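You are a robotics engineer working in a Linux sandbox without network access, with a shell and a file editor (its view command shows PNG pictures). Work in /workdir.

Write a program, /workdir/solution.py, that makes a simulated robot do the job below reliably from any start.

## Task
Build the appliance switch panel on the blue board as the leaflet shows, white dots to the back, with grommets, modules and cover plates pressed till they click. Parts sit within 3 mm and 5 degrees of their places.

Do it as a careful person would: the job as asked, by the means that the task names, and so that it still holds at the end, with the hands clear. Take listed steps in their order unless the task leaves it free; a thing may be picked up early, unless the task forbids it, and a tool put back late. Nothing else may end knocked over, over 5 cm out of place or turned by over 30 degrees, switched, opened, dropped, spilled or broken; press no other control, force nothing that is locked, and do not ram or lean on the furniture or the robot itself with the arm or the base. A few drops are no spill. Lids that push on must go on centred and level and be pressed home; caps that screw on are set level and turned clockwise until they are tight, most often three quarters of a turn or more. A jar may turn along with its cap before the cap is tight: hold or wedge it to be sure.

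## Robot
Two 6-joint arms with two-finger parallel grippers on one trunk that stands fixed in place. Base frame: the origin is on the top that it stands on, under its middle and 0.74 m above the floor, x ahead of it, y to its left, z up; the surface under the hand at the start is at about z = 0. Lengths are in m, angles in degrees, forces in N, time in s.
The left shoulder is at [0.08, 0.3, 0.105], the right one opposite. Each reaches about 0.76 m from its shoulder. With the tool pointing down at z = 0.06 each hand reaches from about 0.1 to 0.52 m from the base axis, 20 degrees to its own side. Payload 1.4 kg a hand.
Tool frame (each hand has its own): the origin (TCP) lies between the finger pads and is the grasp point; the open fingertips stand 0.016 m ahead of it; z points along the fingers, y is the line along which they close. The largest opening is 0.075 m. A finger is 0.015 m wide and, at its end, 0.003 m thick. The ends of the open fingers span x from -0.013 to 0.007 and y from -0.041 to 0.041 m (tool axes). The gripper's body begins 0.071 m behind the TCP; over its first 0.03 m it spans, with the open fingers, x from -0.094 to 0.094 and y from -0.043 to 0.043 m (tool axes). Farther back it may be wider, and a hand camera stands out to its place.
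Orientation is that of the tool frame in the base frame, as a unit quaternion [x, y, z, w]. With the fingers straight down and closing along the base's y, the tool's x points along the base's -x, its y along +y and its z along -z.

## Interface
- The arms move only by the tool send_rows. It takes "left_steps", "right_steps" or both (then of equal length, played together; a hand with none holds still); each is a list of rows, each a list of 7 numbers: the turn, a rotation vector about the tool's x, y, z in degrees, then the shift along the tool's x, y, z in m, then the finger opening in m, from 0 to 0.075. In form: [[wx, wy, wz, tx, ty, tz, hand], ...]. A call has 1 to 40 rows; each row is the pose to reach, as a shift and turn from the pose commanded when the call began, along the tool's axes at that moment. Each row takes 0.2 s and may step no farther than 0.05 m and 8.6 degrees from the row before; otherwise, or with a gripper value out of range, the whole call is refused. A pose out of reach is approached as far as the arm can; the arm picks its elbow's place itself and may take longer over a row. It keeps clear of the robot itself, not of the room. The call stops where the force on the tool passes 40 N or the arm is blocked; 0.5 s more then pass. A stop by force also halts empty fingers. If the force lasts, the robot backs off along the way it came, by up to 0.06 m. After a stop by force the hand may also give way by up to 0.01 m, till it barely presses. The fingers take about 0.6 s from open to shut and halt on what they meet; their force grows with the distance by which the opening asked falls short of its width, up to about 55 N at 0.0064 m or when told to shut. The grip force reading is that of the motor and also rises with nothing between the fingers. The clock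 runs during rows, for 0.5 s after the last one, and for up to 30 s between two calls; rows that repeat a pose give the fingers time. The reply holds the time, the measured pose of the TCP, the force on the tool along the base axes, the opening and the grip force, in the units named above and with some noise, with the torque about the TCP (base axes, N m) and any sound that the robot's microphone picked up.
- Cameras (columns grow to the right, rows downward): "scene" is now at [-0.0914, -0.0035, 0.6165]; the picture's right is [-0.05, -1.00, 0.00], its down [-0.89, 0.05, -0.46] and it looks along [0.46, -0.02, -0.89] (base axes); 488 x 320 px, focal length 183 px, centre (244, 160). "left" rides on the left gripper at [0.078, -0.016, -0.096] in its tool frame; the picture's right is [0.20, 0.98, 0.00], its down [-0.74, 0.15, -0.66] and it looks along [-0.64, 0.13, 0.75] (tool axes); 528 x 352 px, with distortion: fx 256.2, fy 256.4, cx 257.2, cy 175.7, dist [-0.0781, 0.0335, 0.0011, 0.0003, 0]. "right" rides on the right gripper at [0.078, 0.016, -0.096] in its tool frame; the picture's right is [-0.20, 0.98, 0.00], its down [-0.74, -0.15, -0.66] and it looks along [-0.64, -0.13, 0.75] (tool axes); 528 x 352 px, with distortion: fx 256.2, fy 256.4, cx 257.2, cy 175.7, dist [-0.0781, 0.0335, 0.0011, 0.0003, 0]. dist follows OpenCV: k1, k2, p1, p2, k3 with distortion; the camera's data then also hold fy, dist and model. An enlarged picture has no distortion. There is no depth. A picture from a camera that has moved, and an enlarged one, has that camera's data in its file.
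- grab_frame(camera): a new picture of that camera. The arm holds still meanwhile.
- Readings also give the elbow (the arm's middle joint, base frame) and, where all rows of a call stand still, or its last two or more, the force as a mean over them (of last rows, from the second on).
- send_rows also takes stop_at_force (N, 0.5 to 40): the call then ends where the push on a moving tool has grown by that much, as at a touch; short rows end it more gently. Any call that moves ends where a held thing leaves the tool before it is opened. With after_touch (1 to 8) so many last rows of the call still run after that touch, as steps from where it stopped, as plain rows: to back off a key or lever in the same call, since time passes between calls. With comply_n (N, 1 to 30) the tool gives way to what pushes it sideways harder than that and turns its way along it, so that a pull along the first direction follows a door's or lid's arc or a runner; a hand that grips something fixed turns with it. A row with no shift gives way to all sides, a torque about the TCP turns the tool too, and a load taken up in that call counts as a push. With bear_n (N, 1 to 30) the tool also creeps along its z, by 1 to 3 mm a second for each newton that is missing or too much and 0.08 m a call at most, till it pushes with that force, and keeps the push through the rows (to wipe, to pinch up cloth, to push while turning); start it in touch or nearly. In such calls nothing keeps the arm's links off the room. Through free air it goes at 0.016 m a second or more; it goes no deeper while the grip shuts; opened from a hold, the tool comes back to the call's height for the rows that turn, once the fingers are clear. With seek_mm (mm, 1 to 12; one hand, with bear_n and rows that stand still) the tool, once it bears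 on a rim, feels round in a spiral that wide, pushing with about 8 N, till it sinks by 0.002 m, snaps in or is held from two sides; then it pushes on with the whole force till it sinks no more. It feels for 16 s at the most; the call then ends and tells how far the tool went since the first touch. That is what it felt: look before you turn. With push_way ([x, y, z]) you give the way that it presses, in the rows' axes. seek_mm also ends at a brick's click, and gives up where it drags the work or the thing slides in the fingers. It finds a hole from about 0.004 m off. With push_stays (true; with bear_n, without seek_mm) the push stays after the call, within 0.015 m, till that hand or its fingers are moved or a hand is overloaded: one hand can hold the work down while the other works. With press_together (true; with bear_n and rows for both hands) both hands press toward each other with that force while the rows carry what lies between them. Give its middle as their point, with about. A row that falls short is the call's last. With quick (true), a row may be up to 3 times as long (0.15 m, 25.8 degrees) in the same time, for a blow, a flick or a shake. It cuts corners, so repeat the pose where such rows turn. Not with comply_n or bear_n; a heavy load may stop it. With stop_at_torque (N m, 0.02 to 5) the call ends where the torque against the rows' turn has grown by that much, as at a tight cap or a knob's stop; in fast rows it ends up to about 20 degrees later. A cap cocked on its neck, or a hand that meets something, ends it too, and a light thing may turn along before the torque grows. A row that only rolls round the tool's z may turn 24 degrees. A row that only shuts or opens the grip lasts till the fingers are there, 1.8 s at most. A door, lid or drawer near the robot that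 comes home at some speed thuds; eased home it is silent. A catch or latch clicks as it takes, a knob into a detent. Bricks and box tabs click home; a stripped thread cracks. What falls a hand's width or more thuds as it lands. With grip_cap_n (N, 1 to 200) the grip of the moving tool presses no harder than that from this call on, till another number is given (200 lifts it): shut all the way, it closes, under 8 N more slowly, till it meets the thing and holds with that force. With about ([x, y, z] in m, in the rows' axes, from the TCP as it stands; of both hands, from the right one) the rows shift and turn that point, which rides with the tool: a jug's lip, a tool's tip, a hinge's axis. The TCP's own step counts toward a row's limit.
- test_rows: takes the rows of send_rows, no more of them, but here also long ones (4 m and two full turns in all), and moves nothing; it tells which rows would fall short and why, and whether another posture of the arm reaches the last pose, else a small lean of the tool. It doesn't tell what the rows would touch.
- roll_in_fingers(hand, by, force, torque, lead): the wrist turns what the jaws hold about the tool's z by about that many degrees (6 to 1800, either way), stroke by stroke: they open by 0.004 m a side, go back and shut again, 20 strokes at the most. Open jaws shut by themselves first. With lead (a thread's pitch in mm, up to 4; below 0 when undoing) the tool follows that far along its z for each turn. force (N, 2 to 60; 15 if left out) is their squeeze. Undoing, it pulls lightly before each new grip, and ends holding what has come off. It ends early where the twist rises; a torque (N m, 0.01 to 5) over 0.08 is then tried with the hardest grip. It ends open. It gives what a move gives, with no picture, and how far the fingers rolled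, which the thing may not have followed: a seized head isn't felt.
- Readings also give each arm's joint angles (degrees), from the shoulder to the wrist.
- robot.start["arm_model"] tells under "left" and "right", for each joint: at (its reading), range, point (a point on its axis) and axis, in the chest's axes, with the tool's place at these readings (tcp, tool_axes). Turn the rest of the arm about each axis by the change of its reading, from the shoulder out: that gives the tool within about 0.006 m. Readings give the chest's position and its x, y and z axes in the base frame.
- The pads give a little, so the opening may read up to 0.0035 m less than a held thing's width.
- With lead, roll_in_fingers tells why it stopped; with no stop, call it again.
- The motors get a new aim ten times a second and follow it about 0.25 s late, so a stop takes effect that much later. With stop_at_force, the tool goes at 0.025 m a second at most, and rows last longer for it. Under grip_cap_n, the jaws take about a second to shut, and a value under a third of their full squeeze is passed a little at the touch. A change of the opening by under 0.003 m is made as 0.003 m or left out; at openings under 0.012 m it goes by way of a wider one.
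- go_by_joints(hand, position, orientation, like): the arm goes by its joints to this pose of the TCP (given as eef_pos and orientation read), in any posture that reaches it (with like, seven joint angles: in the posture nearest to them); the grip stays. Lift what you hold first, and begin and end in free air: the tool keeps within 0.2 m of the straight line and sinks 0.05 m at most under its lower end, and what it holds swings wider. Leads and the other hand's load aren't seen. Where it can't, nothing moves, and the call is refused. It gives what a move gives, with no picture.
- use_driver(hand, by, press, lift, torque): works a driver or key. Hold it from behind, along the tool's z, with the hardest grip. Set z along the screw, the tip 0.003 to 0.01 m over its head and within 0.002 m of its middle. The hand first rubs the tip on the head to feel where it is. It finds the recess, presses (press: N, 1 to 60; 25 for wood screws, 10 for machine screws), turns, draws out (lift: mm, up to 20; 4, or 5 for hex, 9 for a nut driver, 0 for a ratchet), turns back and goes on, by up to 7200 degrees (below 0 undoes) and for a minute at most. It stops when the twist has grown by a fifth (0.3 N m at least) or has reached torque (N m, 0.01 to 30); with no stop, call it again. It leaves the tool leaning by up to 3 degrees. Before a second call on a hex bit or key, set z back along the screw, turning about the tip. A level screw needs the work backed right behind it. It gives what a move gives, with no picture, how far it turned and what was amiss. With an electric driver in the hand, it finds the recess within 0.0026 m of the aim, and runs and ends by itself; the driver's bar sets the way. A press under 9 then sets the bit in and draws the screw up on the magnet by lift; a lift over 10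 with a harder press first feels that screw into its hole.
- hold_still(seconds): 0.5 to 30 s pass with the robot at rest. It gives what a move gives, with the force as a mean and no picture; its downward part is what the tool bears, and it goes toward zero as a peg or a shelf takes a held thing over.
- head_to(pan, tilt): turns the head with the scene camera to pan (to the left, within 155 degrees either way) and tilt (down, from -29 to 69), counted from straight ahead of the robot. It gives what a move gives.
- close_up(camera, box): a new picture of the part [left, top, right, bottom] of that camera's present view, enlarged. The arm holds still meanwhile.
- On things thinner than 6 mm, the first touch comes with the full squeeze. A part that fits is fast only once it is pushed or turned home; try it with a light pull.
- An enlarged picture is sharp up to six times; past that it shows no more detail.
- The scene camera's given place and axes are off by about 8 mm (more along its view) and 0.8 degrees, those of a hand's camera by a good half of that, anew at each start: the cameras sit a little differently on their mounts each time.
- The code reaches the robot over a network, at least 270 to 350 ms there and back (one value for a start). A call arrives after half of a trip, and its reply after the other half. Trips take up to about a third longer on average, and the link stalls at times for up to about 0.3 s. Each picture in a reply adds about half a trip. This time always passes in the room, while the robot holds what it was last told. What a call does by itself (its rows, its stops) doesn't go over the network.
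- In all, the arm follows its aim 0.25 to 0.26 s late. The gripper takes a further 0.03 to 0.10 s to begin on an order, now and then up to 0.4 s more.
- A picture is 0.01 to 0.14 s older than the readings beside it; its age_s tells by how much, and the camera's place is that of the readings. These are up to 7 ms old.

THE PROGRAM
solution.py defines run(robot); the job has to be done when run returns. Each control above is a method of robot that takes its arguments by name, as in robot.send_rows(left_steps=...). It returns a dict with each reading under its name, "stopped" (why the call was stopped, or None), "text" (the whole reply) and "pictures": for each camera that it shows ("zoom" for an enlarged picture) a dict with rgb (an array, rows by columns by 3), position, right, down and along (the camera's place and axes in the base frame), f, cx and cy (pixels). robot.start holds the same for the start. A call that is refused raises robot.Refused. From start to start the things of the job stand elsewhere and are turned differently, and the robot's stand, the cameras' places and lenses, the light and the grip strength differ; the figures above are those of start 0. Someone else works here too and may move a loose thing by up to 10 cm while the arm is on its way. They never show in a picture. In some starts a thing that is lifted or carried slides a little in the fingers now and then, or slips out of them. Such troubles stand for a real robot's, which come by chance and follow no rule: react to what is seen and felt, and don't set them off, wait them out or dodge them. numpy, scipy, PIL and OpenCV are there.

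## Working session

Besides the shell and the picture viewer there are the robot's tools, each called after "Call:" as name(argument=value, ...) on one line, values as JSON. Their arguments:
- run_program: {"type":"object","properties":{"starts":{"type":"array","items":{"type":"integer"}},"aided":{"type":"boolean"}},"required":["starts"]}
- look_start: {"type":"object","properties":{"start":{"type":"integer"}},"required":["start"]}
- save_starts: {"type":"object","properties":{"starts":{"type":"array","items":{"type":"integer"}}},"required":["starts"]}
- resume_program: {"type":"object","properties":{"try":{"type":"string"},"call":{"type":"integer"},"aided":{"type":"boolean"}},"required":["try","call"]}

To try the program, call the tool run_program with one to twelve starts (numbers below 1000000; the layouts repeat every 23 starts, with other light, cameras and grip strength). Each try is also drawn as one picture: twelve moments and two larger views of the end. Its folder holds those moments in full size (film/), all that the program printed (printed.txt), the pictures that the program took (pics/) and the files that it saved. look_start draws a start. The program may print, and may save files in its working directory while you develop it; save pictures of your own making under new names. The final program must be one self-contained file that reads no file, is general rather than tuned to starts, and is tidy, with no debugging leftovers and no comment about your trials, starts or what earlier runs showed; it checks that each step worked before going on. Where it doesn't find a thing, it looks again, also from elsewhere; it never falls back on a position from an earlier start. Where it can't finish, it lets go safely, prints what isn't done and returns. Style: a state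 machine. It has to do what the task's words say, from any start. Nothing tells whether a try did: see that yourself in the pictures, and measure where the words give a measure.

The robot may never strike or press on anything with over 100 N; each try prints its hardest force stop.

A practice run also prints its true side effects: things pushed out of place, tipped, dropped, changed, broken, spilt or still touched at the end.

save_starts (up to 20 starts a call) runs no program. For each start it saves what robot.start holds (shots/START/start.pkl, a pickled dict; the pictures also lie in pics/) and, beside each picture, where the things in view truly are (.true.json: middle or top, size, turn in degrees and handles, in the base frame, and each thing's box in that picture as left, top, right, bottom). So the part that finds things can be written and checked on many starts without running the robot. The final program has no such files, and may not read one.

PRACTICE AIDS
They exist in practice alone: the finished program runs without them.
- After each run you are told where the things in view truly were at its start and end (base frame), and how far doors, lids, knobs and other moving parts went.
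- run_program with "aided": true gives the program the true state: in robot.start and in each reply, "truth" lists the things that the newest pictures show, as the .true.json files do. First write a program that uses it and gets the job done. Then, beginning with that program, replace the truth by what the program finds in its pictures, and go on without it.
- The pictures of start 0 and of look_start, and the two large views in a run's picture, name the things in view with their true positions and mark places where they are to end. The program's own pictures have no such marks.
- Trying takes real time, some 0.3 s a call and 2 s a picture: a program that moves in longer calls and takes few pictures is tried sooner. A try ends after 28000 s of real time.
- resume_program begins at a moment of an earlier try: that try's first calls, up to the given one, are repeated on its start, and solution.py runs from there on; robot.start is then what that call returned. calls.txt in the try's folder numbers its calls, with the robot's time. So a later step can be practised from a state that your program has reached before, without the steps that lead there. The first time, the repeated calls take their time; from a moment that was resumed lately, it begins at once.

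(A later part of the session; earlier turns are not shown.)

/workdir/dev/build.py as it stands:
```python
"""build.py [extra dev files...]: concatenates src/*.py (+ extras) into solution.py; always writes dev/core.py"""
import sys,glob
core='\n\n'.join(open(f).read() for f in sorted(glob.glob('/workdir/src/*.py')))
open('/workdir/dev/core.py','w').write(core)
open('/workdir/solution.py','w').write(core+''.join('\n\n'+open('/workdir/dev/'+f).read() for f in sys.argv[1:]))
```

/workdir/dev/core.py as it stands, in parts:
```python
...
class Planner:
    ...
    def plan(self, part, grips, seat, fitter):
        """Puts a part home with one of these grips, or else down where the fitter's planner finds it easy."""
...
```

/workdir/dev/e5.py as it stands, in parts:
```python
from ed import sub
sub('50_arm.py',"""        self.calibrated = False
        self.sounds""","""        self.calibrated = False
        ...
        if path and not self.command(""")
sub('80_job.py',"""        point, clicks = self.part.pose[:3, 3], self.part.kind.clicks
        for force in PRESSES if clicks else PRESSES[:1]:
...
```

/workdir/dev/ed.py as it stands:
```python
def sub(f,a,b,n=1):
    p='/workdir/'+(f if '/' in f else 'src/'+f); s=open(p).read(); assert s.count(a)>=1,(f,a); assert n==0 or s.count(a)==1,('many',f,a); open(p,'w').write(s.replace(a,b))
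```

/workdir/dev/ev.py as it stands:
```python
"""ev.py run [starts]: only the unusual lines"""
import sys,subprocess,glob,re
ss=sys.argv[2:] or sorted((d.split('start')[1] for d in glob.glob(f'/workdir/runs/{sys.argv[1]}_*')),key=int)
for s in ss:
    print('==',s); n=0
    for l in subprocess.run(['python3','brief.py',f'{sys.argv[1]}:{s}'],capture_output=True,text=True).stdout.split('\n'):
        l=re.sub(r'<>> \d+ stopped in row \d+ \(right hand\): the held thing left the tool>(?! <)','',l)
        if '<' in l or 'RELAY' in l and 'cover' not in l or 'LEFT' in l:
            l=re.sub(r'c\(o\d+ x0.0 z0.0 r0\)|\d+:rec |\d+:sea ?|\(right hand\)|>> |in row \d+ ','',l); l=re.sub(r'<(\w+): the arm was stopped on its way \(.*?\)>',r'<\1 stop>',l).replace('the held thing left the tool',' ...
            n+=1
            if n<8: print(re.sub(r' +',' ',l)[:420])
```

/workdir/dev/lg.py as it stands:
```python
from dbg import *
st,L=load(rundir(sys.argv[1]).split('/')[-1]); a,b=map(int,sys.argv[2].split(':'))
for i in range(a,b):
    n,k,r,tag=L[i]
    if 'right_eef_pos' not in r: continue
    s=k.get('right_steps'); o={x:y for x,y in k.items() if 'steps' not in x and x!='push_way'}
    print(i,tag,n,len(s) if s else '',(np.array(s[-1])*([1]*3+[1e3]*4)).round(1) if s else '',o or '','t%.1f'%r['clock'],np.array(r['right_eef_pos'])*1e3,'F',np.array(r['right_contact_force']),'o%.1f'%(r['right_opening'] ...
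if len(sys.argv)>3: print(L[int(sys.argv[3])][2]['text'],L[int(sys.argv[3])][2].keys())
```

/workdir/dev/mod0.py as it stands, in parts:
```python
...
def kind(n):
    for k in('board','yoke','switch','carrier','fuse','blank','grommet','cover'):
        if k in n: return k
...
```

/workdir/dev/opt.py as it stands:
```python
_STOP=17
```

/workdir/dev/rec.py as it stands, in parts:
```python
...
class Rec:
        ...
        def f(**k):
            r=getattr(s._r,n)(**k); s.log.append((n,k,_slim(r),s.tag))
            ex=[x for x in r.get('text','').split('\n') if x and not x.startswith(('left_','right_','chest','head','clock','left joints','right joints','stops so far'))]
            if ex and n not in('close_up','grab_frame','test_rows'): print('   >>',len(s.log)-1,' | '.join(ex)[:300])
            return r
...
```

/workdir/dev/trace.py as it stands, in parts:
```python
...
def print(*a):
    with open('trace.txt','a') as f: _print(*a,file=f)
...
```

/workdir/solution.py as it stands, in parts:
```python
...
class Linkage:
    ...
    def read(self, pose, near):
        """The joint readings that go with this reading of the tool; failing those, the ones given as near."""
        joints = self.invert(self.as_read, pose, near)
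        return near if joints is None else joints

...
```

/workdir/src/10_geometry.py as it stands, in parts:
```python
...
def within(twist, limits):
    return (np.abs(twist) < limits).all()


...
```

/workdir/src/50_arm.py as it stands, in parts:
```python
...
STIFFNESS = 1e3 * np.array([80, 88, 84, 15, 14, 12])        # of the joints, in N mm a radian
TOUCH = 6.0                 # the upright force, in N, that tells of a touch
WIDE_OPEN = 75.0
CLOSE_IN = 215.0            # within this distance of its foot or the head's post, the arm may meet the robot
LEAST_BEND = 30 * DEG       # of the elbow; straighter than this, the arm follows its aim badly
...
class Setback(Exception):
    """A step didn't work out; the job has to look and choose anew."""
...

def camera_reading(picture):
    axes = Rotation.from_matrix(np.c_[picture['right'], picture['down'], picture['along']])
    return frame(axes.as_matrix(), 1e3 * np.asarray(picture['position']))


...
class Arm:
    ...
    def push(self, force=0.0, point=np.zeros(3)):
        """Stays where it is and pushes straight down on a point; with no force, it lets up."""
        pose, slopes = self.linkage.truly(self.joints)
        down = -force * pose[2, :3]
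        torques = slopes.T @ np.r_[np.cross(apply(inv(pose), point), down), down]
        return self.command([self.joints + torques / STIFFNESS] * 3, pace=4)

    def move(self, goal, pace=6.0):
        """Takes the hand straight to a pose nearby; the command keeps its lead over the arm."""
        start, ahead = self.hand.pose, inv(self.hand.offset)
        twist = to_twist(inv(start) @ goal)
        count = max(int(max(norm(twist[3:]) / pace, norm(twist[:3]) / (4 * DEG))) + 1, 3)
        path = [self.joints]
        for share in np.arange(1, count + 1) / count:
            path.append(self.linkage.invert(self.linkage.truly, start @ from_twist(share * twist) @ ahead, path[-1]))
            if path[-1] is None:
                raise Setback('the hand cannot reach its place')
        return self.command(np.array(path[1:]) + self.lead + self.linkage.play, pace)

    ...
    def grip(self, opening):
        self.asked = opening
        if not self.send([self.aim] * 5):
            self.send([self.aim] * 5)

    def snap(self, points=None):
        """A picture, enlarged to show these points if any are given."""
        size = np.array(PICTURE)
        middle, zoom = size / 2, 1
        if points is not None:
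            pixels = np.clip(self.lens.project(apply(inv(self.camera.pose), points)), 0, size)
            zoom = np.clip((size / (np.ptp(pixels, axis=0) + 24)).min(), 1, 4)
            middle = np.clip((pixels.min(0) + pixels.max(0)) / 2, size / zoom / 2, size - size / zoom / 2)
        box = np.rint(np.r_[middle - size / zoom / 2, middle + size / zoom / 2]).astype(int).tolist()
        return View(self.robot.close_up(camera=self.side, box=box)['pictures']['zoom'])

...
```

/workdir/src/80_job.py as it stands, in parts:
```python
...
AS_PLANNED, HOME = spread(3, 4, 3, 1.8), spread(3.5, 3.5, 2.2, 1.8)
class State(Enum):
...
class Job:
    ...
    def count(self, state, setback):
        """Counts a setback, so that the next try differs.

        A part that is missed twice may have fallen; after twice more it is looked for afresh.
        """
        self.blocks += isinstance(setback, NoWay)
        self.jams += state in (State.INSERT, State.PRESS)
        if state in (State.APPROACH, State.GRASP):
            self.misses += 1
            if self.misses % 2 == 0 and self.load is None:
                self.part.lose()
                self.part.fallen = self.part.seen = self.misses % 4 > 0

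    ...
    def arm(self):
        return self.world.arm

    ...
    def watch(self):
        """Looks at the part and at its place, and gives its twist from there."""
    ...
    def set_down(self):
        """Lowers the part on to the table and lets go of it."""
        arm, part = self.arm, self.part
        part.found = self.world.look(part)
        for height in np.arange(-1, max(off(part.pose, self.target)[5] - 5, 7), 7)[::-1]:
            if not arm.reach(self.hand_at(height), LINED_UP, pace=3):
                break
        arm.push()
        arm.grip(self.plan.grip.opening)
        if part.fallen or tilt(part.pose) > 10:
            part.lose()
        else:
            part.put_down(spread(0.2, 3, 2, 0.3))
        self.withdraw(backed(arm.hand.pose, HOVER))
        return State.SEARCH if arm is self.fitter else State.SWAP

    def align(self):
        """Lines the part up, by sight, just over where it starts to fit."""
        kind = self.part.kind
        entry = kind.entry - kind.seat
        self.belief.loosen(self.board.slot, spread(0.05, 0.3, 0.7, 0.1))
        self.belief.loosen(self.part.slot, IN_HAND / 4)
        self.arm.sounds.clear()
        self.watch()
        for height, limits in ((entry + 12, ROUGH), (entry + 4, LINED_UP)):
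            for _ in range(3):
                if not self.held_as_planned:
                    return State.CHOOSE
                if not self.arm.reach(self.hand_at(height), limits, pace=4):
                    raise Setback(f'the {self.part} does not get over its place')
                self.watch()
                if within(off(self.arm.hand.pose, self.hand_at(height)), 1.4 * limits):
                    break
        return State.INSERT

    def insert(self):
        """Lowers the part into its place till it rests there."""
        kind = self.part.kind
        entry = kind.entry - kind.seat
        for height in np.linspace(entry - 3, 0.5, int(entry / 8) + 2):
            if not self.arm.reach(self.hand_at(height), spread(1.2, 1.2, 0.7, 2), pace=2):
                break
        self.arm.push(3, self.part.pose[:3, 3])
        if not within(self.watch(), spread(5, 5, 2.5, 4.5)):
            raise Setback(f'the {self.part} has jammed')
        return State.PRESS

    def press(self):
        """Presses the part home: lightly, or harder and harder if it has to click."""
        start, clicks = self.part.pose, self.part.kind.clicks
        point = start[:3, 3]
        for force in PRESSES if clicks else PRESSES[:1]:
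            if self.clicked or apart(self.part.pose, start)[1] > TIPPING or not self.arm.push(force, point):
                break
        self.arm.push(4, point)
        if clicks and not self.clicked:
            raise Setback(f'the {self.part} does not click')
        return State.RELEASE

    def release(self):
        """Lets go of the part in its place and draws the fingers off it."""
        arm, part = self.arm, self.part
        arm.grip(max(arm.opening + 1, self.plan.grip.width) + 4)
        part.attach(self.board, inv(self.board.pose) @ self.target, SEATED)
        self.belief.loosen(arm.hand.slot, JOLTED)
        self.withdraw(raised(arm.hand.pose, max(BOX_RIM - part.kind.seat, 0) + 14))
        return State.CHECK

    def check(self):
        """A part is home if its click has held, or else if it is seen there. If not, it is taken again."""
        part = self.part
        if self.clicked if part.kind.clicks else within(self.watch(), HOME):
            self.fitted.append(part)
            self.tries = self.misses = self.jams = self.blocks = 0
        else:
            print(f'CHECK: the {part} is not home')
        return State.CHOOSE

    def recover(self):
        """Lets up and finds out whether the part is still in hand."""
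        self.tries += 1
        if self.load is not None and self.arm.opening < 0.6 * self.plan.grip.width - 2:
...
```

```bash
cd /workdir/dev; export OMP_NUM_THREADS=1; python3 lg.py 034:58 796:812; python3 lg.py 036:118 974:990; python3 lg.py 035:110 346:358
```

```text
796 insert send_rows 3 [-0.1  0.2 -0.2  1.3 -0.4 -0.7  0. ]  t1267.9 [ 265.4 -171.5   86.6] F [-0.1  0.1 -0.3] o58.7 g 50.5 
797 insert send_rows 3 [-0.2  0.1 -0.2 -0.7  0.   3.2  0. ]  t1269.4 [ 265.4 -171.4   83.7] F [0.2 0.1 0. ] o58.7 g 51.0 
798 insert send_rows 3 [ 0.  -0.  -0.1 -1.1  0.1  4.8  0. ]  t1271.0 [ 265.8 -171.4   80. ] F [-0.5 -0.8  2.1] o58.7 g 51.2 
799 insert send_rows 10 [  1.3  -3.2   0.3 -19.3  -7.3  19.8   0. ]  t1273.8 [ 265.7 -173.8   78.2] F [ 0.8 -0.5 13.9] o58.7 g 50.7 
801 press send_rows 6 [ 0.1 -0.5 -0.  -9.1 -4.   6.9  0. ]  t1277.2 [ 265.4 -175.2   78.6] F [ 0.2 -0.4 18.9] o58.7 g 50.6 
802 press send_rows 6 [  0.6  -0.6   0.6 -10.1  -6.1   7.    0. ]  t1279.3 [ 264.9 -175.6   76.5] F [-0.5  0.  20.4] o58.7 g 50.9 
803 press send_rows 6 [ 1.1 -0.9  0.3 -9.6 -6.5  9.6  0. ]  t1281.4 [ 262.8 -176.6   73.6] F [ 1.4  0.7 23.9] o58.7 g 50.6 
804 press send_rows 7 [  1.5  -0.9   0.3 -10.4  -8.4  10.4   0. ]  t1283.7 [ 262.7 -177.4   72.3] F [ 0.   0.1 29.1] o58.9 g 50.9 
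805 press send_rows 6 [ 0.9 -1.1  0.2 -9.8 -6.6  9.2  0. ]  t1285.8 [ 261.6 -177.9   70.4] F [-0.9 -0.5 32.4] o59.1 g 51.1 
806 press send_rows 17 [ -7.1  14.1  -1.6  37.4  24.1 -34.    0. ]  t1290.1 [ 263.8 -176.3   75.2] F [ 2.  -3.7 17.3] o59.1 g 51.0 
807 release send_rows 5 [-0.  -0.  -0.   0.   0.   0.  64.1]  t1292.2 [ 261.3 -189.4   49.6] F [-0.2 -0.5  0.4] o64.2 g 0.9 
808 release send_rows 3 [  0.   -0.    0.    4.8  -0.4 -13.4  64.1]  t1293.7 [ 260.3 -191.6   57.3] F [ 0.3 -0.2 -1.7] o64.4 g 0.7 
809 release send_rows 3 [-0.2  0.7 -0.7  3.8  1.  -5.4 64.1]  t1295.2 [ 261.1 -191.5   62.4] F [ 1.2  1.  -0.9] o64.4 g 1.0 
810 release send_rows 3 [ 0.2  0.6  0.1  2.   0.5 -0.6 64.1]  t1296.6 [ 260.5 -191.    64.2] F [-0.3 -0.9 -1.3] o64.2 g 0.5 
974 insert send_rows 3 [ 0.4 -0.4  0.2  0.3  0.1  5.3  0. ]  t1566.0 [ 296.2 -126.9   83.6] F [-0.6 -0.1 -0.2] o58.6 g 60.2 
975 insert send_rows 3 [-0.2 -0.2  0.1 -0.  -0.5  4.7  0. ]  t1567.5 [ 296.1 -127.4   78.6] F [-1.3 -0.9 -0.4] o58.6 g 60.3 
976 insert send_rows 3 [-0.2  0.1 -0.5  1.2 -0.6 -0.2  0. ]  t1569.0 [ 295.  -126.2   78.8] F [ 0.  -0.8  1.5] o58.6 g 59.8 
977 insert send_rows 8 [  3.1  -4.3   0.  -11.5 -10.3  17.4   0. ]  t1571.5 [ 294.5 -126.8   77.3] F [ 0.5 -1.3  8.2] o58.6 g 59.9 
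979 press send_rows 5 [ 1.1 -1.2  0.1 -3.4 -3.9  6.7  0. ]  t1575.1 [ 294.  -126.9   76.9] F [ 0.1 -1.3 11.6] o58.6 g 59.3 
980 press send_rows 5 [ 1.4 -1.3  0.1 -3.8 -5.   7.3  0. ]  t1577.0 [ 293.3 -127.2   76.4] F [-0.7 -1.4 15.1] o58.6 g 59.8 
981 press send_rows 5 [ 1.5 -1.3  0.1 -3.9 -5.2  7.3  0. ]  t1578.8 [ 293.2 -127.    75.7] F [ 0.6 -2.6 21. ] o58.6 g 59.8 
982 press send_rows 5 [ 1.2 -1.4  0.1 -3.4 -4.9  7.5  0. ]  t1580.8 [ 291.1 -128.5   72.4] F [ 2.1 -1.9 21.5] o58.6 g 59.9 
983 press send_rows 9 [ -4.1   4.1   0.3  10.7  12.5 -21.9   0. ]  t1583.5 [ 294.  -127.3   75.5] F [ 1.4 -2.4 12.4] o58.6 g 59.4 
984 release send_rows 5 [ 0.  -0.   0.   0.   0.  -0.  63.6]  t1585.6 [ 291.2 -134.6   59.1] F [1.8 0.3 1.4] o63.7 g 0.0 
985 release send_rows 3 [ -1.7   1.1   0.   -0.8  -0.7 -14.   63.6]  t1587.1 [ 290.9 -135.4   66.4] F [ 5.   0.6 -0.7] o63.7 g 0.5 
986 release send_rows 3 [-0.3  0.9 -0.3  0.3 -0.  -7.  63.6]  t1588.5 [ 291.4 -135.8   73.1] F [ 1.9  1.7 -0.8] o63.7 g 0.7 
988 finish send_rows 3 [ -0.5  -2.4   0.5  -3.7   6.3 -34.5  63.6]  t1590.7 [ 287.8 -142.7  105.8] F [-0.6 -0.7 -1. ] o63.5 g 0.2 
989 finish send_rows 12 [  -6.6  -21.8  -36.2 -296.1 -131.6  -73.2    0. ]  t1594.1 [ 175.6 -438.1  204.7] F [2.  0.1 1.3] o0.0 g 46.3 
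347 press send_rows 4 [ 1.2 -1.   0.1 -3.1 -2.5  6.9  0. ]  t645.1 [ 353.8 -113.    85.1] F [-0.4 -0.2  6.9] o35.0 g 59.6 
348 press send_rows 5 [ 1.4 -1.4 -0.1 -3.9 -3.7  8.9  0. ]  t647.0 [ 353.3 -113.    84.8] F [ 0.1 -0.9  9.1] o35.0 g 60.1 
349 press send_rows 5 [ 1.7 -1.5 -0.1 -2.9 -4.1  8.8  0. ]  t648.9 [ 353.2 -113.4   84.2] F [-1.7  0.  11.8] o35.0 g 60.0 
350 press send_rows 5 [ 1.5 -1.3 -0.1 -3.4 -3.9  9.2  0. ]  t650.8 [ 352.8 -113.4   83.8] F [ 0.  -0.7 16.8] o35.0 g 59.9 
351 press send_rows 5 [ 1.5 -1.3 -0.1 -2.9 -4.3  8.9  0. ]  t652.6 [ 352.7 -113.7   83.5] F [ 0.4 -0.9 19.7] o35.0 g 59.7 
352 press send_rows 5 [ 1.6 -1.4 -0.1 -3.  -3.6  8.6  0. ]  t654.5 [ 351.  -115.2   80.5] F [-1.  -0.8 22.4] o35.0 g 60.0 
353 press send_rows 15 [ -7.7   6.7   0.5  12.   15.3 -46.1   0. ]  t658.5 [ 353.6 -112.9   83.8] F [0.4 0.2 5.1] o35.0 g 60.0 
354 release send_rows 5 [-0.  0. -0.  0.  0.  0. 40.]  t660.3 [ 353.7 -114.7   79.2] F [1.9 0.6 3.7] o41.2 g 16.2 
355 release send_rows 5 [  0.    0.   -0.   -1.1  -1.3 -26.2  40. ]  t662.4 [ 350.7 -120.    93.1] F [-0.6  0.4 -1.6] o38.4 g 0.1 stopped in row 5 (right hand): the held thing left the tool; the commanded pose is now the measured one
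356 release send_rows 3 [ -1.4   1.9  -0.6   4.5   2.5 -13.   40. ]  t663.9 [ 353.9 -116.   102.7] F [ 0.9  0.1 -0.5] o38.4 g 0.0 
```

```bash
cd /workdir/runs; cat 03[3-6]_*/trace.txt | grep -E '^[A-Z_]+: ' | sed -E 's/(red|green|blue|yellow|black|brown|steel|grey|white|brass) //; s/\(.*//' | sort | uniq -c | sort -rn; grep -c 'does not get over' 03[3-6]_*/trace.txt | grep -v ':0'
```

```text
     38 PRESS: the grommet does not click
     21 INSERT: the cover has jammed
     14 CARRY: the arm was stopped on its way 
     14 APPROACH: there is no free way
     13 ALIGN: the carrier does not get over its place
     10 ALIGN: the switch does not get over its place
      9 INSERT: the carrier has jammed
      9 APPROACH: the carrier is not where it was
      8 INSERT: the switch has jammed
      4 RECOVER: the cover has slipped out
      4 PRESS: the switch does not click
      4 APPROACH: the yoke is not where it was
      3 RECOVER: the yoke has slipped out
      3 APPROACH: the fuse is not where it was
      2 RECOVER: the switch has slipped out
      2 RECOVER: the fuse has slipped out
      2 RECOVER: the blank has slipped out
      2 PRESS: the cover does not click
      2 INSERT: the fuse has jammed
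      1 RECOVER: the grommet has slipped out
      1 INSERT: the grommet has jammed
      1 INSERT: the blank has jammed
      1 GRASP: the fingers have missed the cover
      1 GRASP: the blank does not come up
      1 CHECK: the carrier is not home
      1 APPROACH: the switch is not where it was
      1 APPROACH: the grommet is not where it was
      1 APPROACH: the fingers meet something at the switch
      1 APPROACH: the fingers meet something at the carrier
      1 APPROACH: the blank is not where it was
      1 APPROACH: the arm was stopped on its way 
034_start60/trace.txt:10
036_start117/trace.txt:13
```

```bash
cd /workdir/runs; grep -c 'grommet does not click' 03[3-6]_*/trace.txt | grep -v ':0'; grep -c 'no free way' 03[3-6]_*/trace.txt | grep -v ':0'; cd ../dev; for r in 036 035; do python3 ev.py $r | grep -E 'grommet|==' | cut -c1-420; done
```

```text
033_start50/trace.txt:15
033_start53/trace.txt:15
033_start54/trace.txt:1
033_start57/trace.txt:7
034_start62/trace.txt:14
== 111
== 115
203 black grommet at [ 115. -365. -0.] side -59 lean 29 RELAY c(o25 x0.2 z-0.4 r1) 218:set 
== 116
== 117
== 118
== 119
== 120
== 121
== 122
== 123
== 124
== 125
== 60
== 62
== 101
== 102
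== 103
== 104
50 black grommet at [ 229. -324. -0.] c(o26 x-0.5 z-0.1 r0) 66:ali.... 78:ins (-0.6 -1.8 5.7) <INSERT: the black grommet has jammed> 90:ali... 96:ins (-0.1 -0.2 1.0) SNAP F20
== 105
== 106
== 107
88 black grommet at [ 190. -441. -0.] <APPROACH: the black grommet is not where it was> 
== 108
== 109
== 110
```

```bash
cd /workdir; cp -r src src_v8; cd dev; export OMP_NUM_THREADS=1; python3 - <<'EOF'
from ed import sub
sub('50_arm.py','''TOUCH = 6.0                 # the upright force, in N, that tells of a touch
''','''TOUCH = 6.0                 # the upright force, in N, that tells of a touch
PINCH = 4.0                 # the grip force, in N, that tells of something between the fingers
''')
sub('50_arm.py','''def camera_reading(picture):''','''class Jam(Setback):
    """The part in hand has met something short of its place."""


def camera_reading(picture):''')
sub('50_arm.py','''    def move(self, goal, pace=6.0):''','''    def rest_on(self, point):
        """Bears lightly on a point; after a hard push, the arm springs back and has to let up again."""
        for _ in range(3):
            self.push(4, point)
            if not self.touching:
                break

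    def move(self, goal, pace=6.0):''')
sub('50_arm.py','''    def snap(self, points=None):''','''    def ungrip(self, opening):
        """Opens the fingers this far, and farther if they sink beside something wider and pinch that."""
        for _ in range(3):
            self.grip(opening)
            if self.reply[self.side + '_grip_force'] < PINCH:
                break
            opening = self.opening + 4

    def snap(self, points=None):''')
sub('80_job.py','''        self.jams += state in (State.INSERT, State.PRESS)
''','''        self.jams += isinstance(setback, Jam)
''')
sub('80_job.py',"raise Setback(f'the {self.part} does not get over its place')","raise Jam(f'the {self.part} does not get over its place')")
sub('80_job.py',"raise Setback(f'the {self.part} has jammed')","raise Jam(f'the {self.part} has jammed')")
sub('80_job.py',"raise Setback(f'the {self.part} does not click')","raise Jam(f'the {self.part} does not click')")
sub('80_job.py','''        self.arm.push(4, point)
''','''        self.arm.rest_on(point)
''')
sub('80_job.py','''        arm.grip(max(arm.opening + 1, self.plan.grip.width) + 4)
''','''        arm.ungrip(max(arm.opening + 1, self.plan.grip.width) + 4)
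''')
sub('80_job.py','''        arm.push()
        arm.grip(self.plan.grip.opening)
''','''        arm.push()
        arm.ungrip(self.plan.grip.opening)
''')
sub('80_job.py','''        """A part is home if its click has held, or else if it is seen there. If not, it is taken again."""
        part = self.part
        if self.clicked if part.kind.clicks else within(self.watch(), HOME):
            self.fitted.append(part)
            self.tries = self.misses = self.jams = self.blocks = 0
        else:
            print(f'CHECK: the {part} is not home')
        return State.CHOOSE
''','''        """A part is home if its click has held, or else if it is seen there.

        If not, the board may have been dragged along: it is looked for afresh, and the part is taken again.
        """
        part = self.part
        if not (self.clicked if part.kind.clicks else within(self.watch(), HOME)):
            self.board.found = False
            raise Setback(f'the {part} is not home')
        self.fitted.append(part)
        self.tries = self.misses = self.jams = self.blocks = 0
        return State.CHOOSE
''')
EOF
python3 build.py rec.py opt.py trace.py; ls; cat dd.py | head -30; cat drop2.py | head -40; cat rp.py
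```

```text
D4.pkl
__pycache__
ba.py
ba2.py
ba3.py
brief.py
build.py
cal1.py
cal5.py
cal5_011_start1.pkl
cal5_011_start13.pkl
cal5_011_start4.pkl
cal6.py
core.py
core_old.py
cover.py
cover2.py
db.py
db2.py
db3.py
dbg.py
dd.py
drop.py
drop2.py
e1.py
e2.py
e3.py
e4.py
e5.py
e6.py
ed.py
ev.py
fing.py
fr1.py
h1.py
h2.py
h3.py
h4.py
js.py
kin0.py
lay.py
leaf.py
leaf2.py
lg.py
mod0.py
mot0.py
mot1.py
opt.py
ov.py
pr.py
pw.py
r1.py
rec.py
rel.py
rp.py
selfD.pkl
selfan.py
selfan2.py
selfmap.py
selfmap2.py
sh.py
show.py
stiff.py
sup.py
t1.py
t10.py
t11.py
t12.py
t13.py
t14.py
t15.py
t16.py
t17.py
t18.py
t19.py
t2.py
t3.py
t4.py
t5.py
t6.py
t7.py
t8.py
t9.py
trace.py
truth.py
vis0.py
x1.py
x10.py
x11.py
x2.py
x3.py
x4.py
x5.py
x6.py
x7.py
x8.py
x9.py
"""the drop data set"""
from dbg import *
from t12 import mock
import core
def records(starts=(0,3,7,9,12,13,15,16,18,1),run='027'):
    G=core.__dict__
    if '_load' not in G: exec(open('/workdir/dev/rec.py').read().replace('View.__init__,View.match=_init,_match',''),G)
    for s in starts:
        L=load(f'{run}_start{s}')[1]
        for r in pickle.load(open(f'/workdir/runs/{run}_start{s}/drops.pkl','rb')):
            r['s']=s; r['L']=L; r['key']='%d:%d'%(s,r['i']); yield r
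def setup(r):
    L,i=r['L'],r['i']; P=[L[i+1+k][2]['pictures']['zoom'] for k in range(16)]; wide=L[i][2]['pictures']['zoom']
    import os; fn='/workdir/cache/big_%s.png'%r['key']; K=lambda p,k=1:np.array([[p['f']*k,0,p['cx']*k-.5],[0,p['f']*k,p['cy']*k-.5],[0,0,1]]); p0=dict(f=wide['f']*4,cx=wide['cx']*4,cy=wide['cy']*4)
    if not os.path.exists(fn):
        up=cv2.resize(wide['rgb'],None,fx=4,fy=4,interpolation=cv2.INTER_CUBIC).astype(np.float32); big=up.copy()
        for p in P:
            H=K(wide,4)@inv(K(p)); t=cv2.warpPerspective(p['rgb'].astype(np.float32),H,up.shape[1::-1],flags=cv2.INTER_CUBIC,borderMode=cv2.BORDER_REPLICATE); m=cv2.warpPerspective(np.ones(p['rgb'].shape[:2],np.float32),H,up.shape[1::-1])>.99
            lo=cv2.GaussianBlur(up,(0,0),14)/(cv2.GaussianBlur(np.where(m[...,None],t,up*(t[m].mean(0)/up[m].mean(0))).astype(np.float32),(0,0),14)+1e-3); big[m]=(t*lo)[m]
        cv2.imwrite(fn,np.clip(big,0,255).astype(np.uint8))
    big=cv2.imread(fn)
    class R:
        Refused=KeyError; calls=0
        def test_rows(s,**k): return dict(text='')
        def close_up(s,camera,box):
            s.calls+=1
            if box==[0,0,528,352]: return dict(pictures=dict(zoom=wide))
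            q=np.array(box,float).reshape(2,2); q=(q-(257.2,175.7))/256.3; q=q/(1-.078*(q**2).sum(1,keepdims=True)+.0335*(q**2).sum(1,keepdims=True)**2)*p0['f']+(p0['cx'],p0['cy']); l,t,rr,b=np.clip(np.rint(q),0,big.shape[1::-1]).astype(int).ravel(); k=528/(rr-l); h=int(round((b-t)*k)); im=cv2.resize(big[t:b,l:rr],(528,h),interpolation=cv2.INTER_AREA)
            return dict(pictures=dict(zoom=dict(rgb=im,f=p0['f']*k,cx=(p0['cx']-l)*k,cy=(p0['cy']-t)*h/(b-t))))
    J=core._load(r['job'],R()); part=J.world.things[r['what'][0]]
_DROPS=5
def _meddle(J,robot):
    seed=int(abs(robot.start['right_joint angles'][1])*10+abs(robot.start['head pan, tilt'][0])*100); rng=np.random.default_rng(seed)
    steps={int(rng.choice(g)) for g in ([0,1,2,3],[4,5,6,7],[8,9,10,11],[12,13,14],[15,16])}
    if _RESUME: steps={s for s in steps if s>len(J.fitted)}
    def carry(f=J.carry):
        n=len(J.fitted)
        if n in steps and J.plan.on_board:
            steps.discard(n); a=J.arm; k=J.part.kind
            up,on=J.planner.route(J.hand_at(k.hover-k.seat),0,J.part); a.travel(up,20); u=rng.uniform(.05,1.0); j0=a.joints
            a.travel([j0+(on[0]-j0)*u],20)
            a.asked=J.plan.grip.width+12; a.send([a.aim]*2+[a.aim@shift(*rng.normal(size=2)*4,0)]); a.grip(0)
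            raise Setback('DROP %s'%J.part.middle.round())
        return f()
    J.carry=carry
"""replays logged replies into a checkpointed job"""
from dbg import *
from t12 import mock
class Replay:
    def __init__(s,run,i):
        s.J=job(run,i); mock(s.J); s.st,s.L=load(rundir(run).split('/')[-1]); s.i=i
    def to(s,j):
        a=s.J.arm
        while s.i<=j:
            n,k,r,t=s.L[s.i]; s.i+=1
            if n=='send_rows': a.reply=r; a.note(a.reading)
            if n=='close_up': p=r['pictures']['zoom']; a.note(camera_reading(p)@inv(a.mount)); v=p
        v=View(v); a.snap=lambda *x:v
        return v
    def pics(s,b): return [(i,s.L[i][3]) for i in range(s.i,b) if s.L[i][0]=='close_up']
if __name__=='__main__':
  ims=[]
  for run,a,b in(('025:13',696,780),('025:1',718,770),('025:1',630,672)):
    R=Replay(run,a); J=R.J; J.choose(); W=J.world; print(run,J.part)
    for i,tag in R.pics(b):
        v=R.to(i); t0=time.time()
        if tag=='approach': W.confirm(v,J.part)
        elif tag=='grasp':
            J.part.attach(J.arm.hand,inv(J.plan.grip.hold),SLID); W.confirm(v,J.part,SLID)
        elif tag in('align','insert'):
            m=W.fit(v,J.board); e=J.watch(); C=J.board.seen_from(J.part)[2]
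            print(i,tag,e*U,'sup %.2f share %.2f'%(m.support,m.share),np.sqrt(np.diag(C))*U,'%.2fs'%(time.time()-t0))
            if i in(735,777,741,767): ims.append(draw(v,[(W.built(J.board),J.board.seen_from(J.arm.camera)[0])],W.scene(J.board)))
  mont(ims,2,1.2)
```

```bash
cd /workdir/dev; cat > fakechk.py <<'EOF'
def _meddle(J,robot):
    steps={3,9,13}
    def check(f=J.check):
        n=len(J.fitted)
        if n in steps and not J.part.kind.clicks:
            steps.discard(n); J.watch(); J.board.found=False
            raise Setback('FAKE not home')
        return f()
    J.check=check
EOF
python3 build.py rec.py opt.py fakechk.py trace.py; python3 -c "import ast;ast.parse(open('/workdir/solution.py').read())"
```

```text
(no output)
```

Call:
run_program(starts=[117,110,118,58])

```text
start 117: the program ran to its end; ended at 1550 s after 1039 calls; force stops 0; side effects: none; picture: runs/037_start117/film.png
truly, at the start (base frame, m): blue mounting board middle [0.323, -0.12, 0.033], turned -88.0 degrees; grid yoke middle [0.192, 0.08, 0.004], turned -91.0 degrees; grid yoke middle [0.28, 0.12, 0.004], turned -105.0 degrees; black fuse carrier middle [0.155, -0.261, 0.011], turned -54.0 degrees; red fuse carrier middle [0.179, -0.326, 0.011], turned -53.0 degrees; brass cover plate middle [0.399, 0.081, 0.008], turned -88.0 degrees; cable grommet middle [0.457, -0.274, 0.008], turned -94.0 degrees; brass cover plate middle [0.494, 0.122, 0.008], turned -97.0 degrees; red switch module middle [0.458, -0.333, 0.019], turned -83.0 degrees; green switch module middle [0.315, -0.267, 0.019], turned -113.0 degrees; blue switch module middle [0.408, -0.451, 0.019], turned -127.0 degrees; yellow switch module middle [0.312, -0.399, 0.019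], turned -83.0 degrees; grey blank module middle [0.397, -0.268, 0.018], turned -90.0 degrees; white fuse module middle [0.305, -0.348, 0.018], turned -101.0 degrees; white fuse module middle [0.39, -0.345, 0.018], turned -82.0 degrees; white fuse module middle [0.323, -0.477, 0.018], turned -89.0 degrees
truly, at the end (base frame, m): blue mounting board middle [0.323, -0.12, 0.033], turned -88.0 degrees; brown fuse carrier middle [0.282, -0.108, 0.078], turned -89.0 degrees; black fuse carrier middle [0.284, -0.136, 0.078], turned -88.0 degrees; red fuse carrier middle [0.284, -0.164, 0.078], turned -88.0 degrees; brass cover plate middle [0.363, -0.119, 0.064], turned -88.0 degrees; brass cover plate middle [0.283, -0.121, 0.064], turned -88.0 degrees; red switch module middle [0.362, -0.077, 0.063], turned -88.0 degrees; green switch module middle [0.363, -0.105, 0.063], turned -87.0 degrees; blue switch module middle [0.363, -0.133, 0.063], turned -88.0 degrees; yellow switch module middle [0.364, -0.161, 0.063], turned -88.0 degrees; grey blank module middle [0.282, -0.079, 0.062], turned -88.0 degrees; white fuse module middle [0.283, -0.107, 0.062], turned -88.0 degrees; white fuse module middle [0.284, -0.163, 0.062], turned -88.0 degrees; white fuse module middle [0.283, -0.135, 0.062], turned -88.0 degrees; walnut parquet block middle [0.23, 0.3, 0.009], turned -90.0 degrees; walnut parquet block middle [0.3, 0.3, 0.009], turned -90.0 degrees
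fitted 17 calls 1039

start 110: the program ran to its end; ended at 1465 s after 945 calls; force stops 0; side effects: none; picture: runs/037_start110/film.png
truly, at the start (base frame, m): blue mounting board middle [0.312, -0.099, 0.033], turned -86.0 degrees; grid yoke middle [0.126, 0.062, 0.004], turned -87.0 degrees; grid yoke middle [0.231, 0.151, 0.004], turned -86.0 degrees; brown fuse carrier middle [0.345, -0.239, 0.011], turned -90.0 degrees; black fuse carrier middle [0.149, -0.198, 0.011], turned -108.0 degrees; red fuse carrier middle [0.163, -0.272, 0.011], turned -91.0 degrees; brass cover plate middle [0.397, 0.143, 0.008], turned -86.0 degrees; cable grommet middle [0.462, -0.155, 0.008], turned -84.0 degrees; brass cover plate middle [0.49, 0.112, 0.008], turned -95.0 degrees; red switch module middle [0.391, -0.296, 0.019], turned -102.0 degrees; green switch module middle [0.294, -0.242, 0.019], turned -90.0 degrees; blue switch module middle [0.317, -0.455, 0.019], turned -82.0 degrees; yellow switch module middle [0.291, -0.34, 0.019], turned -80.0 degrees; grey blank module middle [0.405, -0.246, 0.018], turned -89.0 degrees; white fuse module middle [0.291, -0.289, 0.018], turned -97.0 degrees; white fuse module middle [0.491, -0.292, 0.018], turned -80.0 degrees
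truly, at the end (base frame, m): blue mounting board middle [0.312, -0.099, 0.033], turned -86.0 degrees; brown fuse carrier middle [0.271, -0.088, 0.078], turned -85.0 degrees; black fuse carrier middle [0.273, -0.116, 0.078], turned -85.0 degrees; red fuse carrier middle [0.275, -0.144, 0.078], turned -85.0 degrees; brass cover plate middle [0.352, -0.096, 0.064], turned -86.0 degrees; brass cover plate middle [0.272, -0.102, 0.064], turned -86.0 degrees; red switch module middle [0.349, -0.054, 0.063], turned -86.0 degrees; green switch module middle [0.351, -0.082, 0.063], turned -86.0 degrees; blue switch module middle [0.353, -0.11, 0.063], turned -86.0 degrees; yellow switch module middle [0.355, -0.138, 0.063], turned -86.0 degrees; grey blank module middle [0.269, -0.06, 0.062], turned -85.0 degrees; white fuse module middle [0.271, -0.088, 0.062], turned -86.0 degrees; white fuse module middle [0.275, -0.144, 0.062], turned -85.0 degrees; white fuse module middle [0.273, -0.116, 0.062], turned -85.0 degrees; walnut parquet block middle [0.23, 0.35, 0.009], turned -90.0 degrees; walnut parquet block middle [0.3, 0.35, 0.009], turned -90.0 degrees
fitted 17 calls 945

start 118: the program ran to its end; ended at 1394 s after 952 calls; force stops 0; side effects: none; picture: runs/037_start118/film.png
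truly, at the start (base frame, m): blue mounting board middle [0.339, -0.136, 0.033], turned -88.0 degrees; grid yoke middle [0.104, -0.018, 0.004], turned -108.0 degrees; grid yoke middle [0.264, 0.082, 0.004], turned -86.0 degrees; black fuse carrier middle [0.175, -0.161, 0.011], turned -104.0 degrees; red fuse carrier middle [0.217, -0.317, 0.011], turned -113.0 degrees; brass cover plate middle [0.398, 0.078, 0.008], turned -86.0 degrees; cable grommet middle [0.404, -0.278, 0.008], turned -113.0 degrees; brass cover plate middle [0.488, 0.093, 0.008], turned -85.0 degrees; red switch module middle [0.477, -0.339, 0.019], turned -65.0 degrees; green switch module middle [0.322, -0.271, 0.019], turned -96.0 degrees; blue switch module middle [0.501, -0.414, 0.019], turned -61.0 degrees; yellow switch module middle [0.319, -0.392, 0.019], turned -114.0 degrees; grey blank module middle [0.391, -0.325, 0.018], turned -88.0 degrees; white fuse module middle [0.298, -0.321, 0.018], turned -75.0 degrees; white fuse module middle [0.406, -0.377, 0.018], turned -109.0 degrees; white fuse module middle [0.335, -0.442, 0.018], turned -89.0 degrees
truly, at the end (base frame, m): blue mounting board middle [0.338, -0.136, 0.033], turned -88.0 degrees; grid yoke middle [0.378, -0.135, 0.06], turned -88.0 degrees; grid yoke middle [0.298, -0.138, 0.06], turned -88.0 degrees; brown fuse carrier middle [0.297, -0.123, 0.078], turned -88.0 degrees; black fuse carrier middle [0.299, -0.152, 0.078], turned -88.0 degrees; red fuse carrier middle [0.299, -0.179, 0.078], turned -87.0 degrees; brass cover plate middle [0.378, -0.134, 0.064], turned -88.0 degrees; brass cover plate middle [0.298, -0.137, 0.064], turned -87.0 degrees; red switch module middle [0.377, -0.092, 0.063], turned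 -87.0 degrees; green switch module middle [0.378, -0.12, 0.063], turned -87.0 degrees; blue switch module middle [0.379, -0.148, 0.063], turned -88.0 degrees; yellow switch module middle [0.379, -0.176, 0.063], turned -88.0 degrees; grey blank module middle [0.297, -0.095, 0.062], turned -88.0 degrees; white fuse module middle [0.298, -0.123, 0.062], turned -88.0 degrees; white fuse module middle [0.3, -0.179, 0.062], turned -88.0 degrees; white fuse module middle [0.299, -0.151, 0.062], turned -88.0 degrees
fitted 17 calls 952

start 58: the program ran to its end; ended at 1360 s after 902 calls; force stops 0; side effects: none; picture: runs/037_start58/film.png
truly, at the start (base frame, m): blue mounting board middle [0.308, -0.125, 0.033], turned -93.0 degrees; grid yoke middle [0.157, 0.082, 0.004], turned -70.0 degrees; grid yoke middle [0.308, 0.12, 0.004], turned -97.0 degrees; black fuse carrier middle [0.145, -0.241, 0.011], turned -103.0 degrees; red fuse carrier middle [0.233, -0.264, 0.011], turned -87.0 degrees; cable grommet middle [0.234, -0.327, 0.008], turned -90.0 degrees; brass cover plate middle [0.403, 0.099, 0.008], turned -100.0 degrees; cable grommet middle [0.467, -0.202, 0.008], turned -81.0 degrees; brass cover plate middle [0.496, 0.003, 0.008], turned -91.0 degrees; red switch module middle [0.426, -0.34, 0.019], turned -90.0 degrees; green switch module middle [0.301, -0.288, 0.019], turned -89.0 degrees; blue switch module middle [0.398, -0.472, 0.019], turned -124.0 degrees; yellow switch module middle [0.292, -0.388, 0.019], turned -82.0 degrees; grey blank module middle [0.398, -0.284, 0.018], turned -70.0 degrees; white fuse module middle [0.321, -0.333, 0.018], turned -96.0 degrees; white fuse module middle [0.365, -0.382,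 0.018], turned -85.0 degrees
truly, at the end (base frame, m): blue mounting board middle [0.308, -0.125, 0.033], turned -93.0 degrees; brown fuse carrier middle [0.268, -0.109, 0.078], turned -90.0 degrees; black fuse carrier middle [0.267, -0.138, 0.078], turned -92.0 degrees; red fuse carrier middle [0.266, -0.165, 0.078], turned -91.0 degrees; brass cover plate middle [0.348, -0.127, 0.064], turned -92.0 degrees; brass cover plate middle [0.268, -0.124, 0.064], turned -92.0 degrees; red switch module middle [0.35, -0.085, 0.063], turned -92.0 degrees; green switch module middle [0.348, -0.113, 0.063], turned -92.0 degrees; blue switch module middle [0.347, -0.141, 0.063], turned -92.0 degrees; yellow switch module middle [0.346, -0.169, 0.063], turned -92.0 degrees; grey blank module middle [0.27, -0.082, 0.062], turned -92.0 degrees; white fuse module middle [0.268, -0.11, 0.062], turned -92.0 degrees; white fuse module middle [0.267, -0.138, 0.062], turned -92.0 degrees; white fuse module middle [0.266, -0.166, 0.062], turned -91.0 degrees; walnut parquet block middle [0.23, 0.3, 0.009], turned -90.0 degrees; black sample frame middle [0.326, 0.54, 0.018], turned -90.0 degrees
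fitted 17 calls 902
```

```bash
cd /workdir/dev; export OMP_NUM_THREADS=1; python3 ev.py 037 | cut -c1-700; COND='x[3]<-6 or x[9]<-6 or x[11]' python3 rel.py 037; python3 lg.py 037:110 340:360
```

```text
== 58
176 steel yoke at [303. 121. 0.] lean 11 c(o50 x-0.5 z-0.4 r0) 194:ali... 200:ins (-0.7 -0.3 0.5) F6 (-0.5 -0.1 0.1) <CHECK: FAKE not home> 
673 black carrier at [ 139. -242. -0.] side -90 lean 10 c(o18 x0.1 z-0.5 r0) 688:ali.... 701:ins (0.6 0.1 0.6) F4 (0.5 0.1 0.0) <CHECK: FAKE not home> 
801 brass cover at [396. 101. -0.] lean 18 c(o58 x-0.5 z0.7 r0) 823:ali... 828:ins (1.4 0.3 7.6) <INSERT: the brass cover has jammed> 841:ali... 846:ins (-0.1 0.3 0.8) SNAP F15
== 110
174 steel yoke at [241. 151. -0.] lean 11 c(o49 x-0.0 z0.2 r0) 191:ali... 197:ins (0.1 0.8 0.1) F5 (-0.5 0.3 -0.0) <CHECK: FAKE not home> 
643 black carrier at [ 157. -199. -0.] side -90 c(o18 x-0.1 z-1.0 r0) 657:ali... 662:ins (-0.4 0.5 0.3) F6 (-0.1 0.4 -0.1) <CHECK: FAKE not home> 
== 117
175 steel yoke at [273. 120. 0.] lean 6 c(o49 x-0.7 z-0.6 r0) 195:ali... 201:ins (-0.4 0.5 0.5) F5 (-0.4 0.3 -0.0) <CHECK: FAKE not home> 
596 white fuse at [ 384. -348. -0.] c(o35 x0.7 z0.1 r0) <610 stopped : LEFT-TOOL> <CARRY stop> <RECOVER: the white fuse has slipped out> 612:hun <L618 2.18 t86 @358,-285,11> <L625 2.23 t85 @358,-285,12> 
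626 white fuse at [ 374. -294. 11.] lean 60 RELAY FALLEN t85 w42 pick25 put45 ->t15 [ 374. -293.] c(o41 x0.1 z-0.3 r0) 642:set 653:hun <L660 2.28 t0 @373,-294,16> <L667 2.25 t0 @374,-294,16> 
769 black carrier at [ 148. -263. -0.] side 180 lean 19 c(o28 x-0.0 z0.5 r1) 784:ali... 790:ins (-0.7 0.1 -0.2) F6 (-0.5 -0.4 0.0) <CHECK: FAKE not home> 
== 118
188 steel yoke at [ 92. -15. 0.] side -90 RELAY c(o15 x-0.1 z-0.5 r0) 205:set 
264 steel yoke at [252. 88. 0.] c(o49 x0.6 z-1.1 r0) 280:ali... 288:ins (-0.2 -0.1 0.9) F6 (-0.2 -0.1 0.3) <CHECK: FAKE not home> 
742 black carrier at [ 166. -156. -0.] c(o28 x-0.5 z0.7 r0) 758:ali... 769:ins (0.4 -0.4 0.3) F6 (0.4 -0.2 0.2) <CHECK: FAKE not home> 
grommet 8 dz pct [-1.3 -1.3 -0.9 -0.4  0.6  1.2] dxy [0.7 0.9 0.9] g>3: 0 F<-5 0 stopped 0.0
yoke 12 dz pct [-2.5 -2.1 -0.3  0.1  0.4  0.7] dxy [0.3 0.7 0.8] g>3: 3 F<-5 0 stopped 0.0
switch 16 dz pct [-3.7 -3.6 -3.  -2.3  0.3  0.8] dxy [0.6 1.4 1.6] g>3: 9 F<-5 0 stopped 0.0
blank 4 dz pct [-4.3 -3.9 -2.4 -0.9 -0.   0.3] dxy [0.1 0.7 0.8] g>3: 2 F<-5 0 stopped 0.0
fuse 12 dz pct [-3.4 -3.1 -2.4 -1.2  0.6  0.9] dxy [0.8 1.9 2.7] g>3: 2 F<-5 0 stopped 0.0
carrier 16 dz pct [-3.  -2.8 -2.2 -0.8 -0.4  0.5] dxy [0.5 1.7 1.7] g>3: 5 F<-5 0 stopped 0.0
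cover 8 dz pct [-5.8 -5.  -3.   0.1  0.4  0.5] dxy [0.5 4.3 5.4] g>3: 0 F<-5 0 stopped 0.0
341 approach send_rows 4 [-0.3  0.1  0.3 -1.4  0.9 19.1 47.6]  t576.5 [ 318.3 -450.6   66.5] F [-0.2  0.5  0.8] o48.0 g 0.0 
343 approach send_rows 5 [ 0.4  0.1 -0.1 -0.4 -0.  25.6 47.6]  t579.0 [ 317.4 -450.1   40.8] F [ 0.5  0.  -0.7] o48.0 g 0.1 
345 grasp send_rows 5 [-0. -0.  0.  0.  0.  0.  0.]  t581.9 [ 317.2 -450.1   40.6] F [ 1.1 -1.1  2.2] o34.8 g 59.1 
346 grasp send_rows 3 [  0.    0.   -0.    0.3  -0.3 -10.    0. ]  t583.4 [ 316.1 -449.2   45.1] F [ 0.3  0.3 -1.5] o34.8 g 60.0 
347 grasp send_rows 3 [-0.5 -0.4 -0.  -0.6  0.8 -5.6  0. ]  t585.0 [ 317.4 -450.3   52. ] F [-0.3  1.4 -0.6] o34.8 g 59.7 
350 carry send_rows 3 [ -0.   -0.1   0.1   1.4  -1.9 -46.    0. ]  t587.8 [ 317.7 -450.3   96.6] F [-0.5  0.  -1.3] o34.8 g 59.9 
351 carry send_rows 19 [  0.1  -1.2   3.5 328.1  84.4 -25.3   0. ]  t592.5 [ 353.1 -114.8  130.1] F [1.4 0.7 0.6] o34.8 g 59.8 
353 align send_rows 4 [ 0.2  0.1 -0.2  2.5  1.2 14.1  0. ]  t595.4 [ 354.4 -113.   116.9] F [1.9 0.  0.6] o34.8 g 59.8 
355 align send_rows 3 [ 0.1  0.1 -0.2  0.8 -0.   9.1  0. ]  t598.0 [ 353.7 -112.1  108.3] F [-0.6 -0.4  0.5] o34.8 g 60.2 
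357 insert send_rows 5 [ 0.2  0.2  0.  -0.4  0.1  8.2  0. ]  t601.0 [ 354.2 -112.8   97.8] F [0.7 0.4 0.6] o34.8 g 60.1 
358 insert send_rows 3 [-0.4  0.1  0.1 -0.9 -0.1 -2.3  0. ]  t602.5 [ 353.7 -112.4   97.9] F [ 0.3  0.3 -0.3] o34.8 g 60.2 
359 insert send_rows 3 [-0.4  0.1  0.1 -0.8  0.1 -2.2  0. ]  t604.0 [ 353.3 -111.4   99.6] F [3.2 1.4 0.4] o34.8 g 60.1 
```

```bash
cd /workdir/dev; python3 build.py rec.py opt.py trace.py; df -h /workdir | tail -1
```

```text
/dev/vda        252G  5.4G   76G   7% /
```

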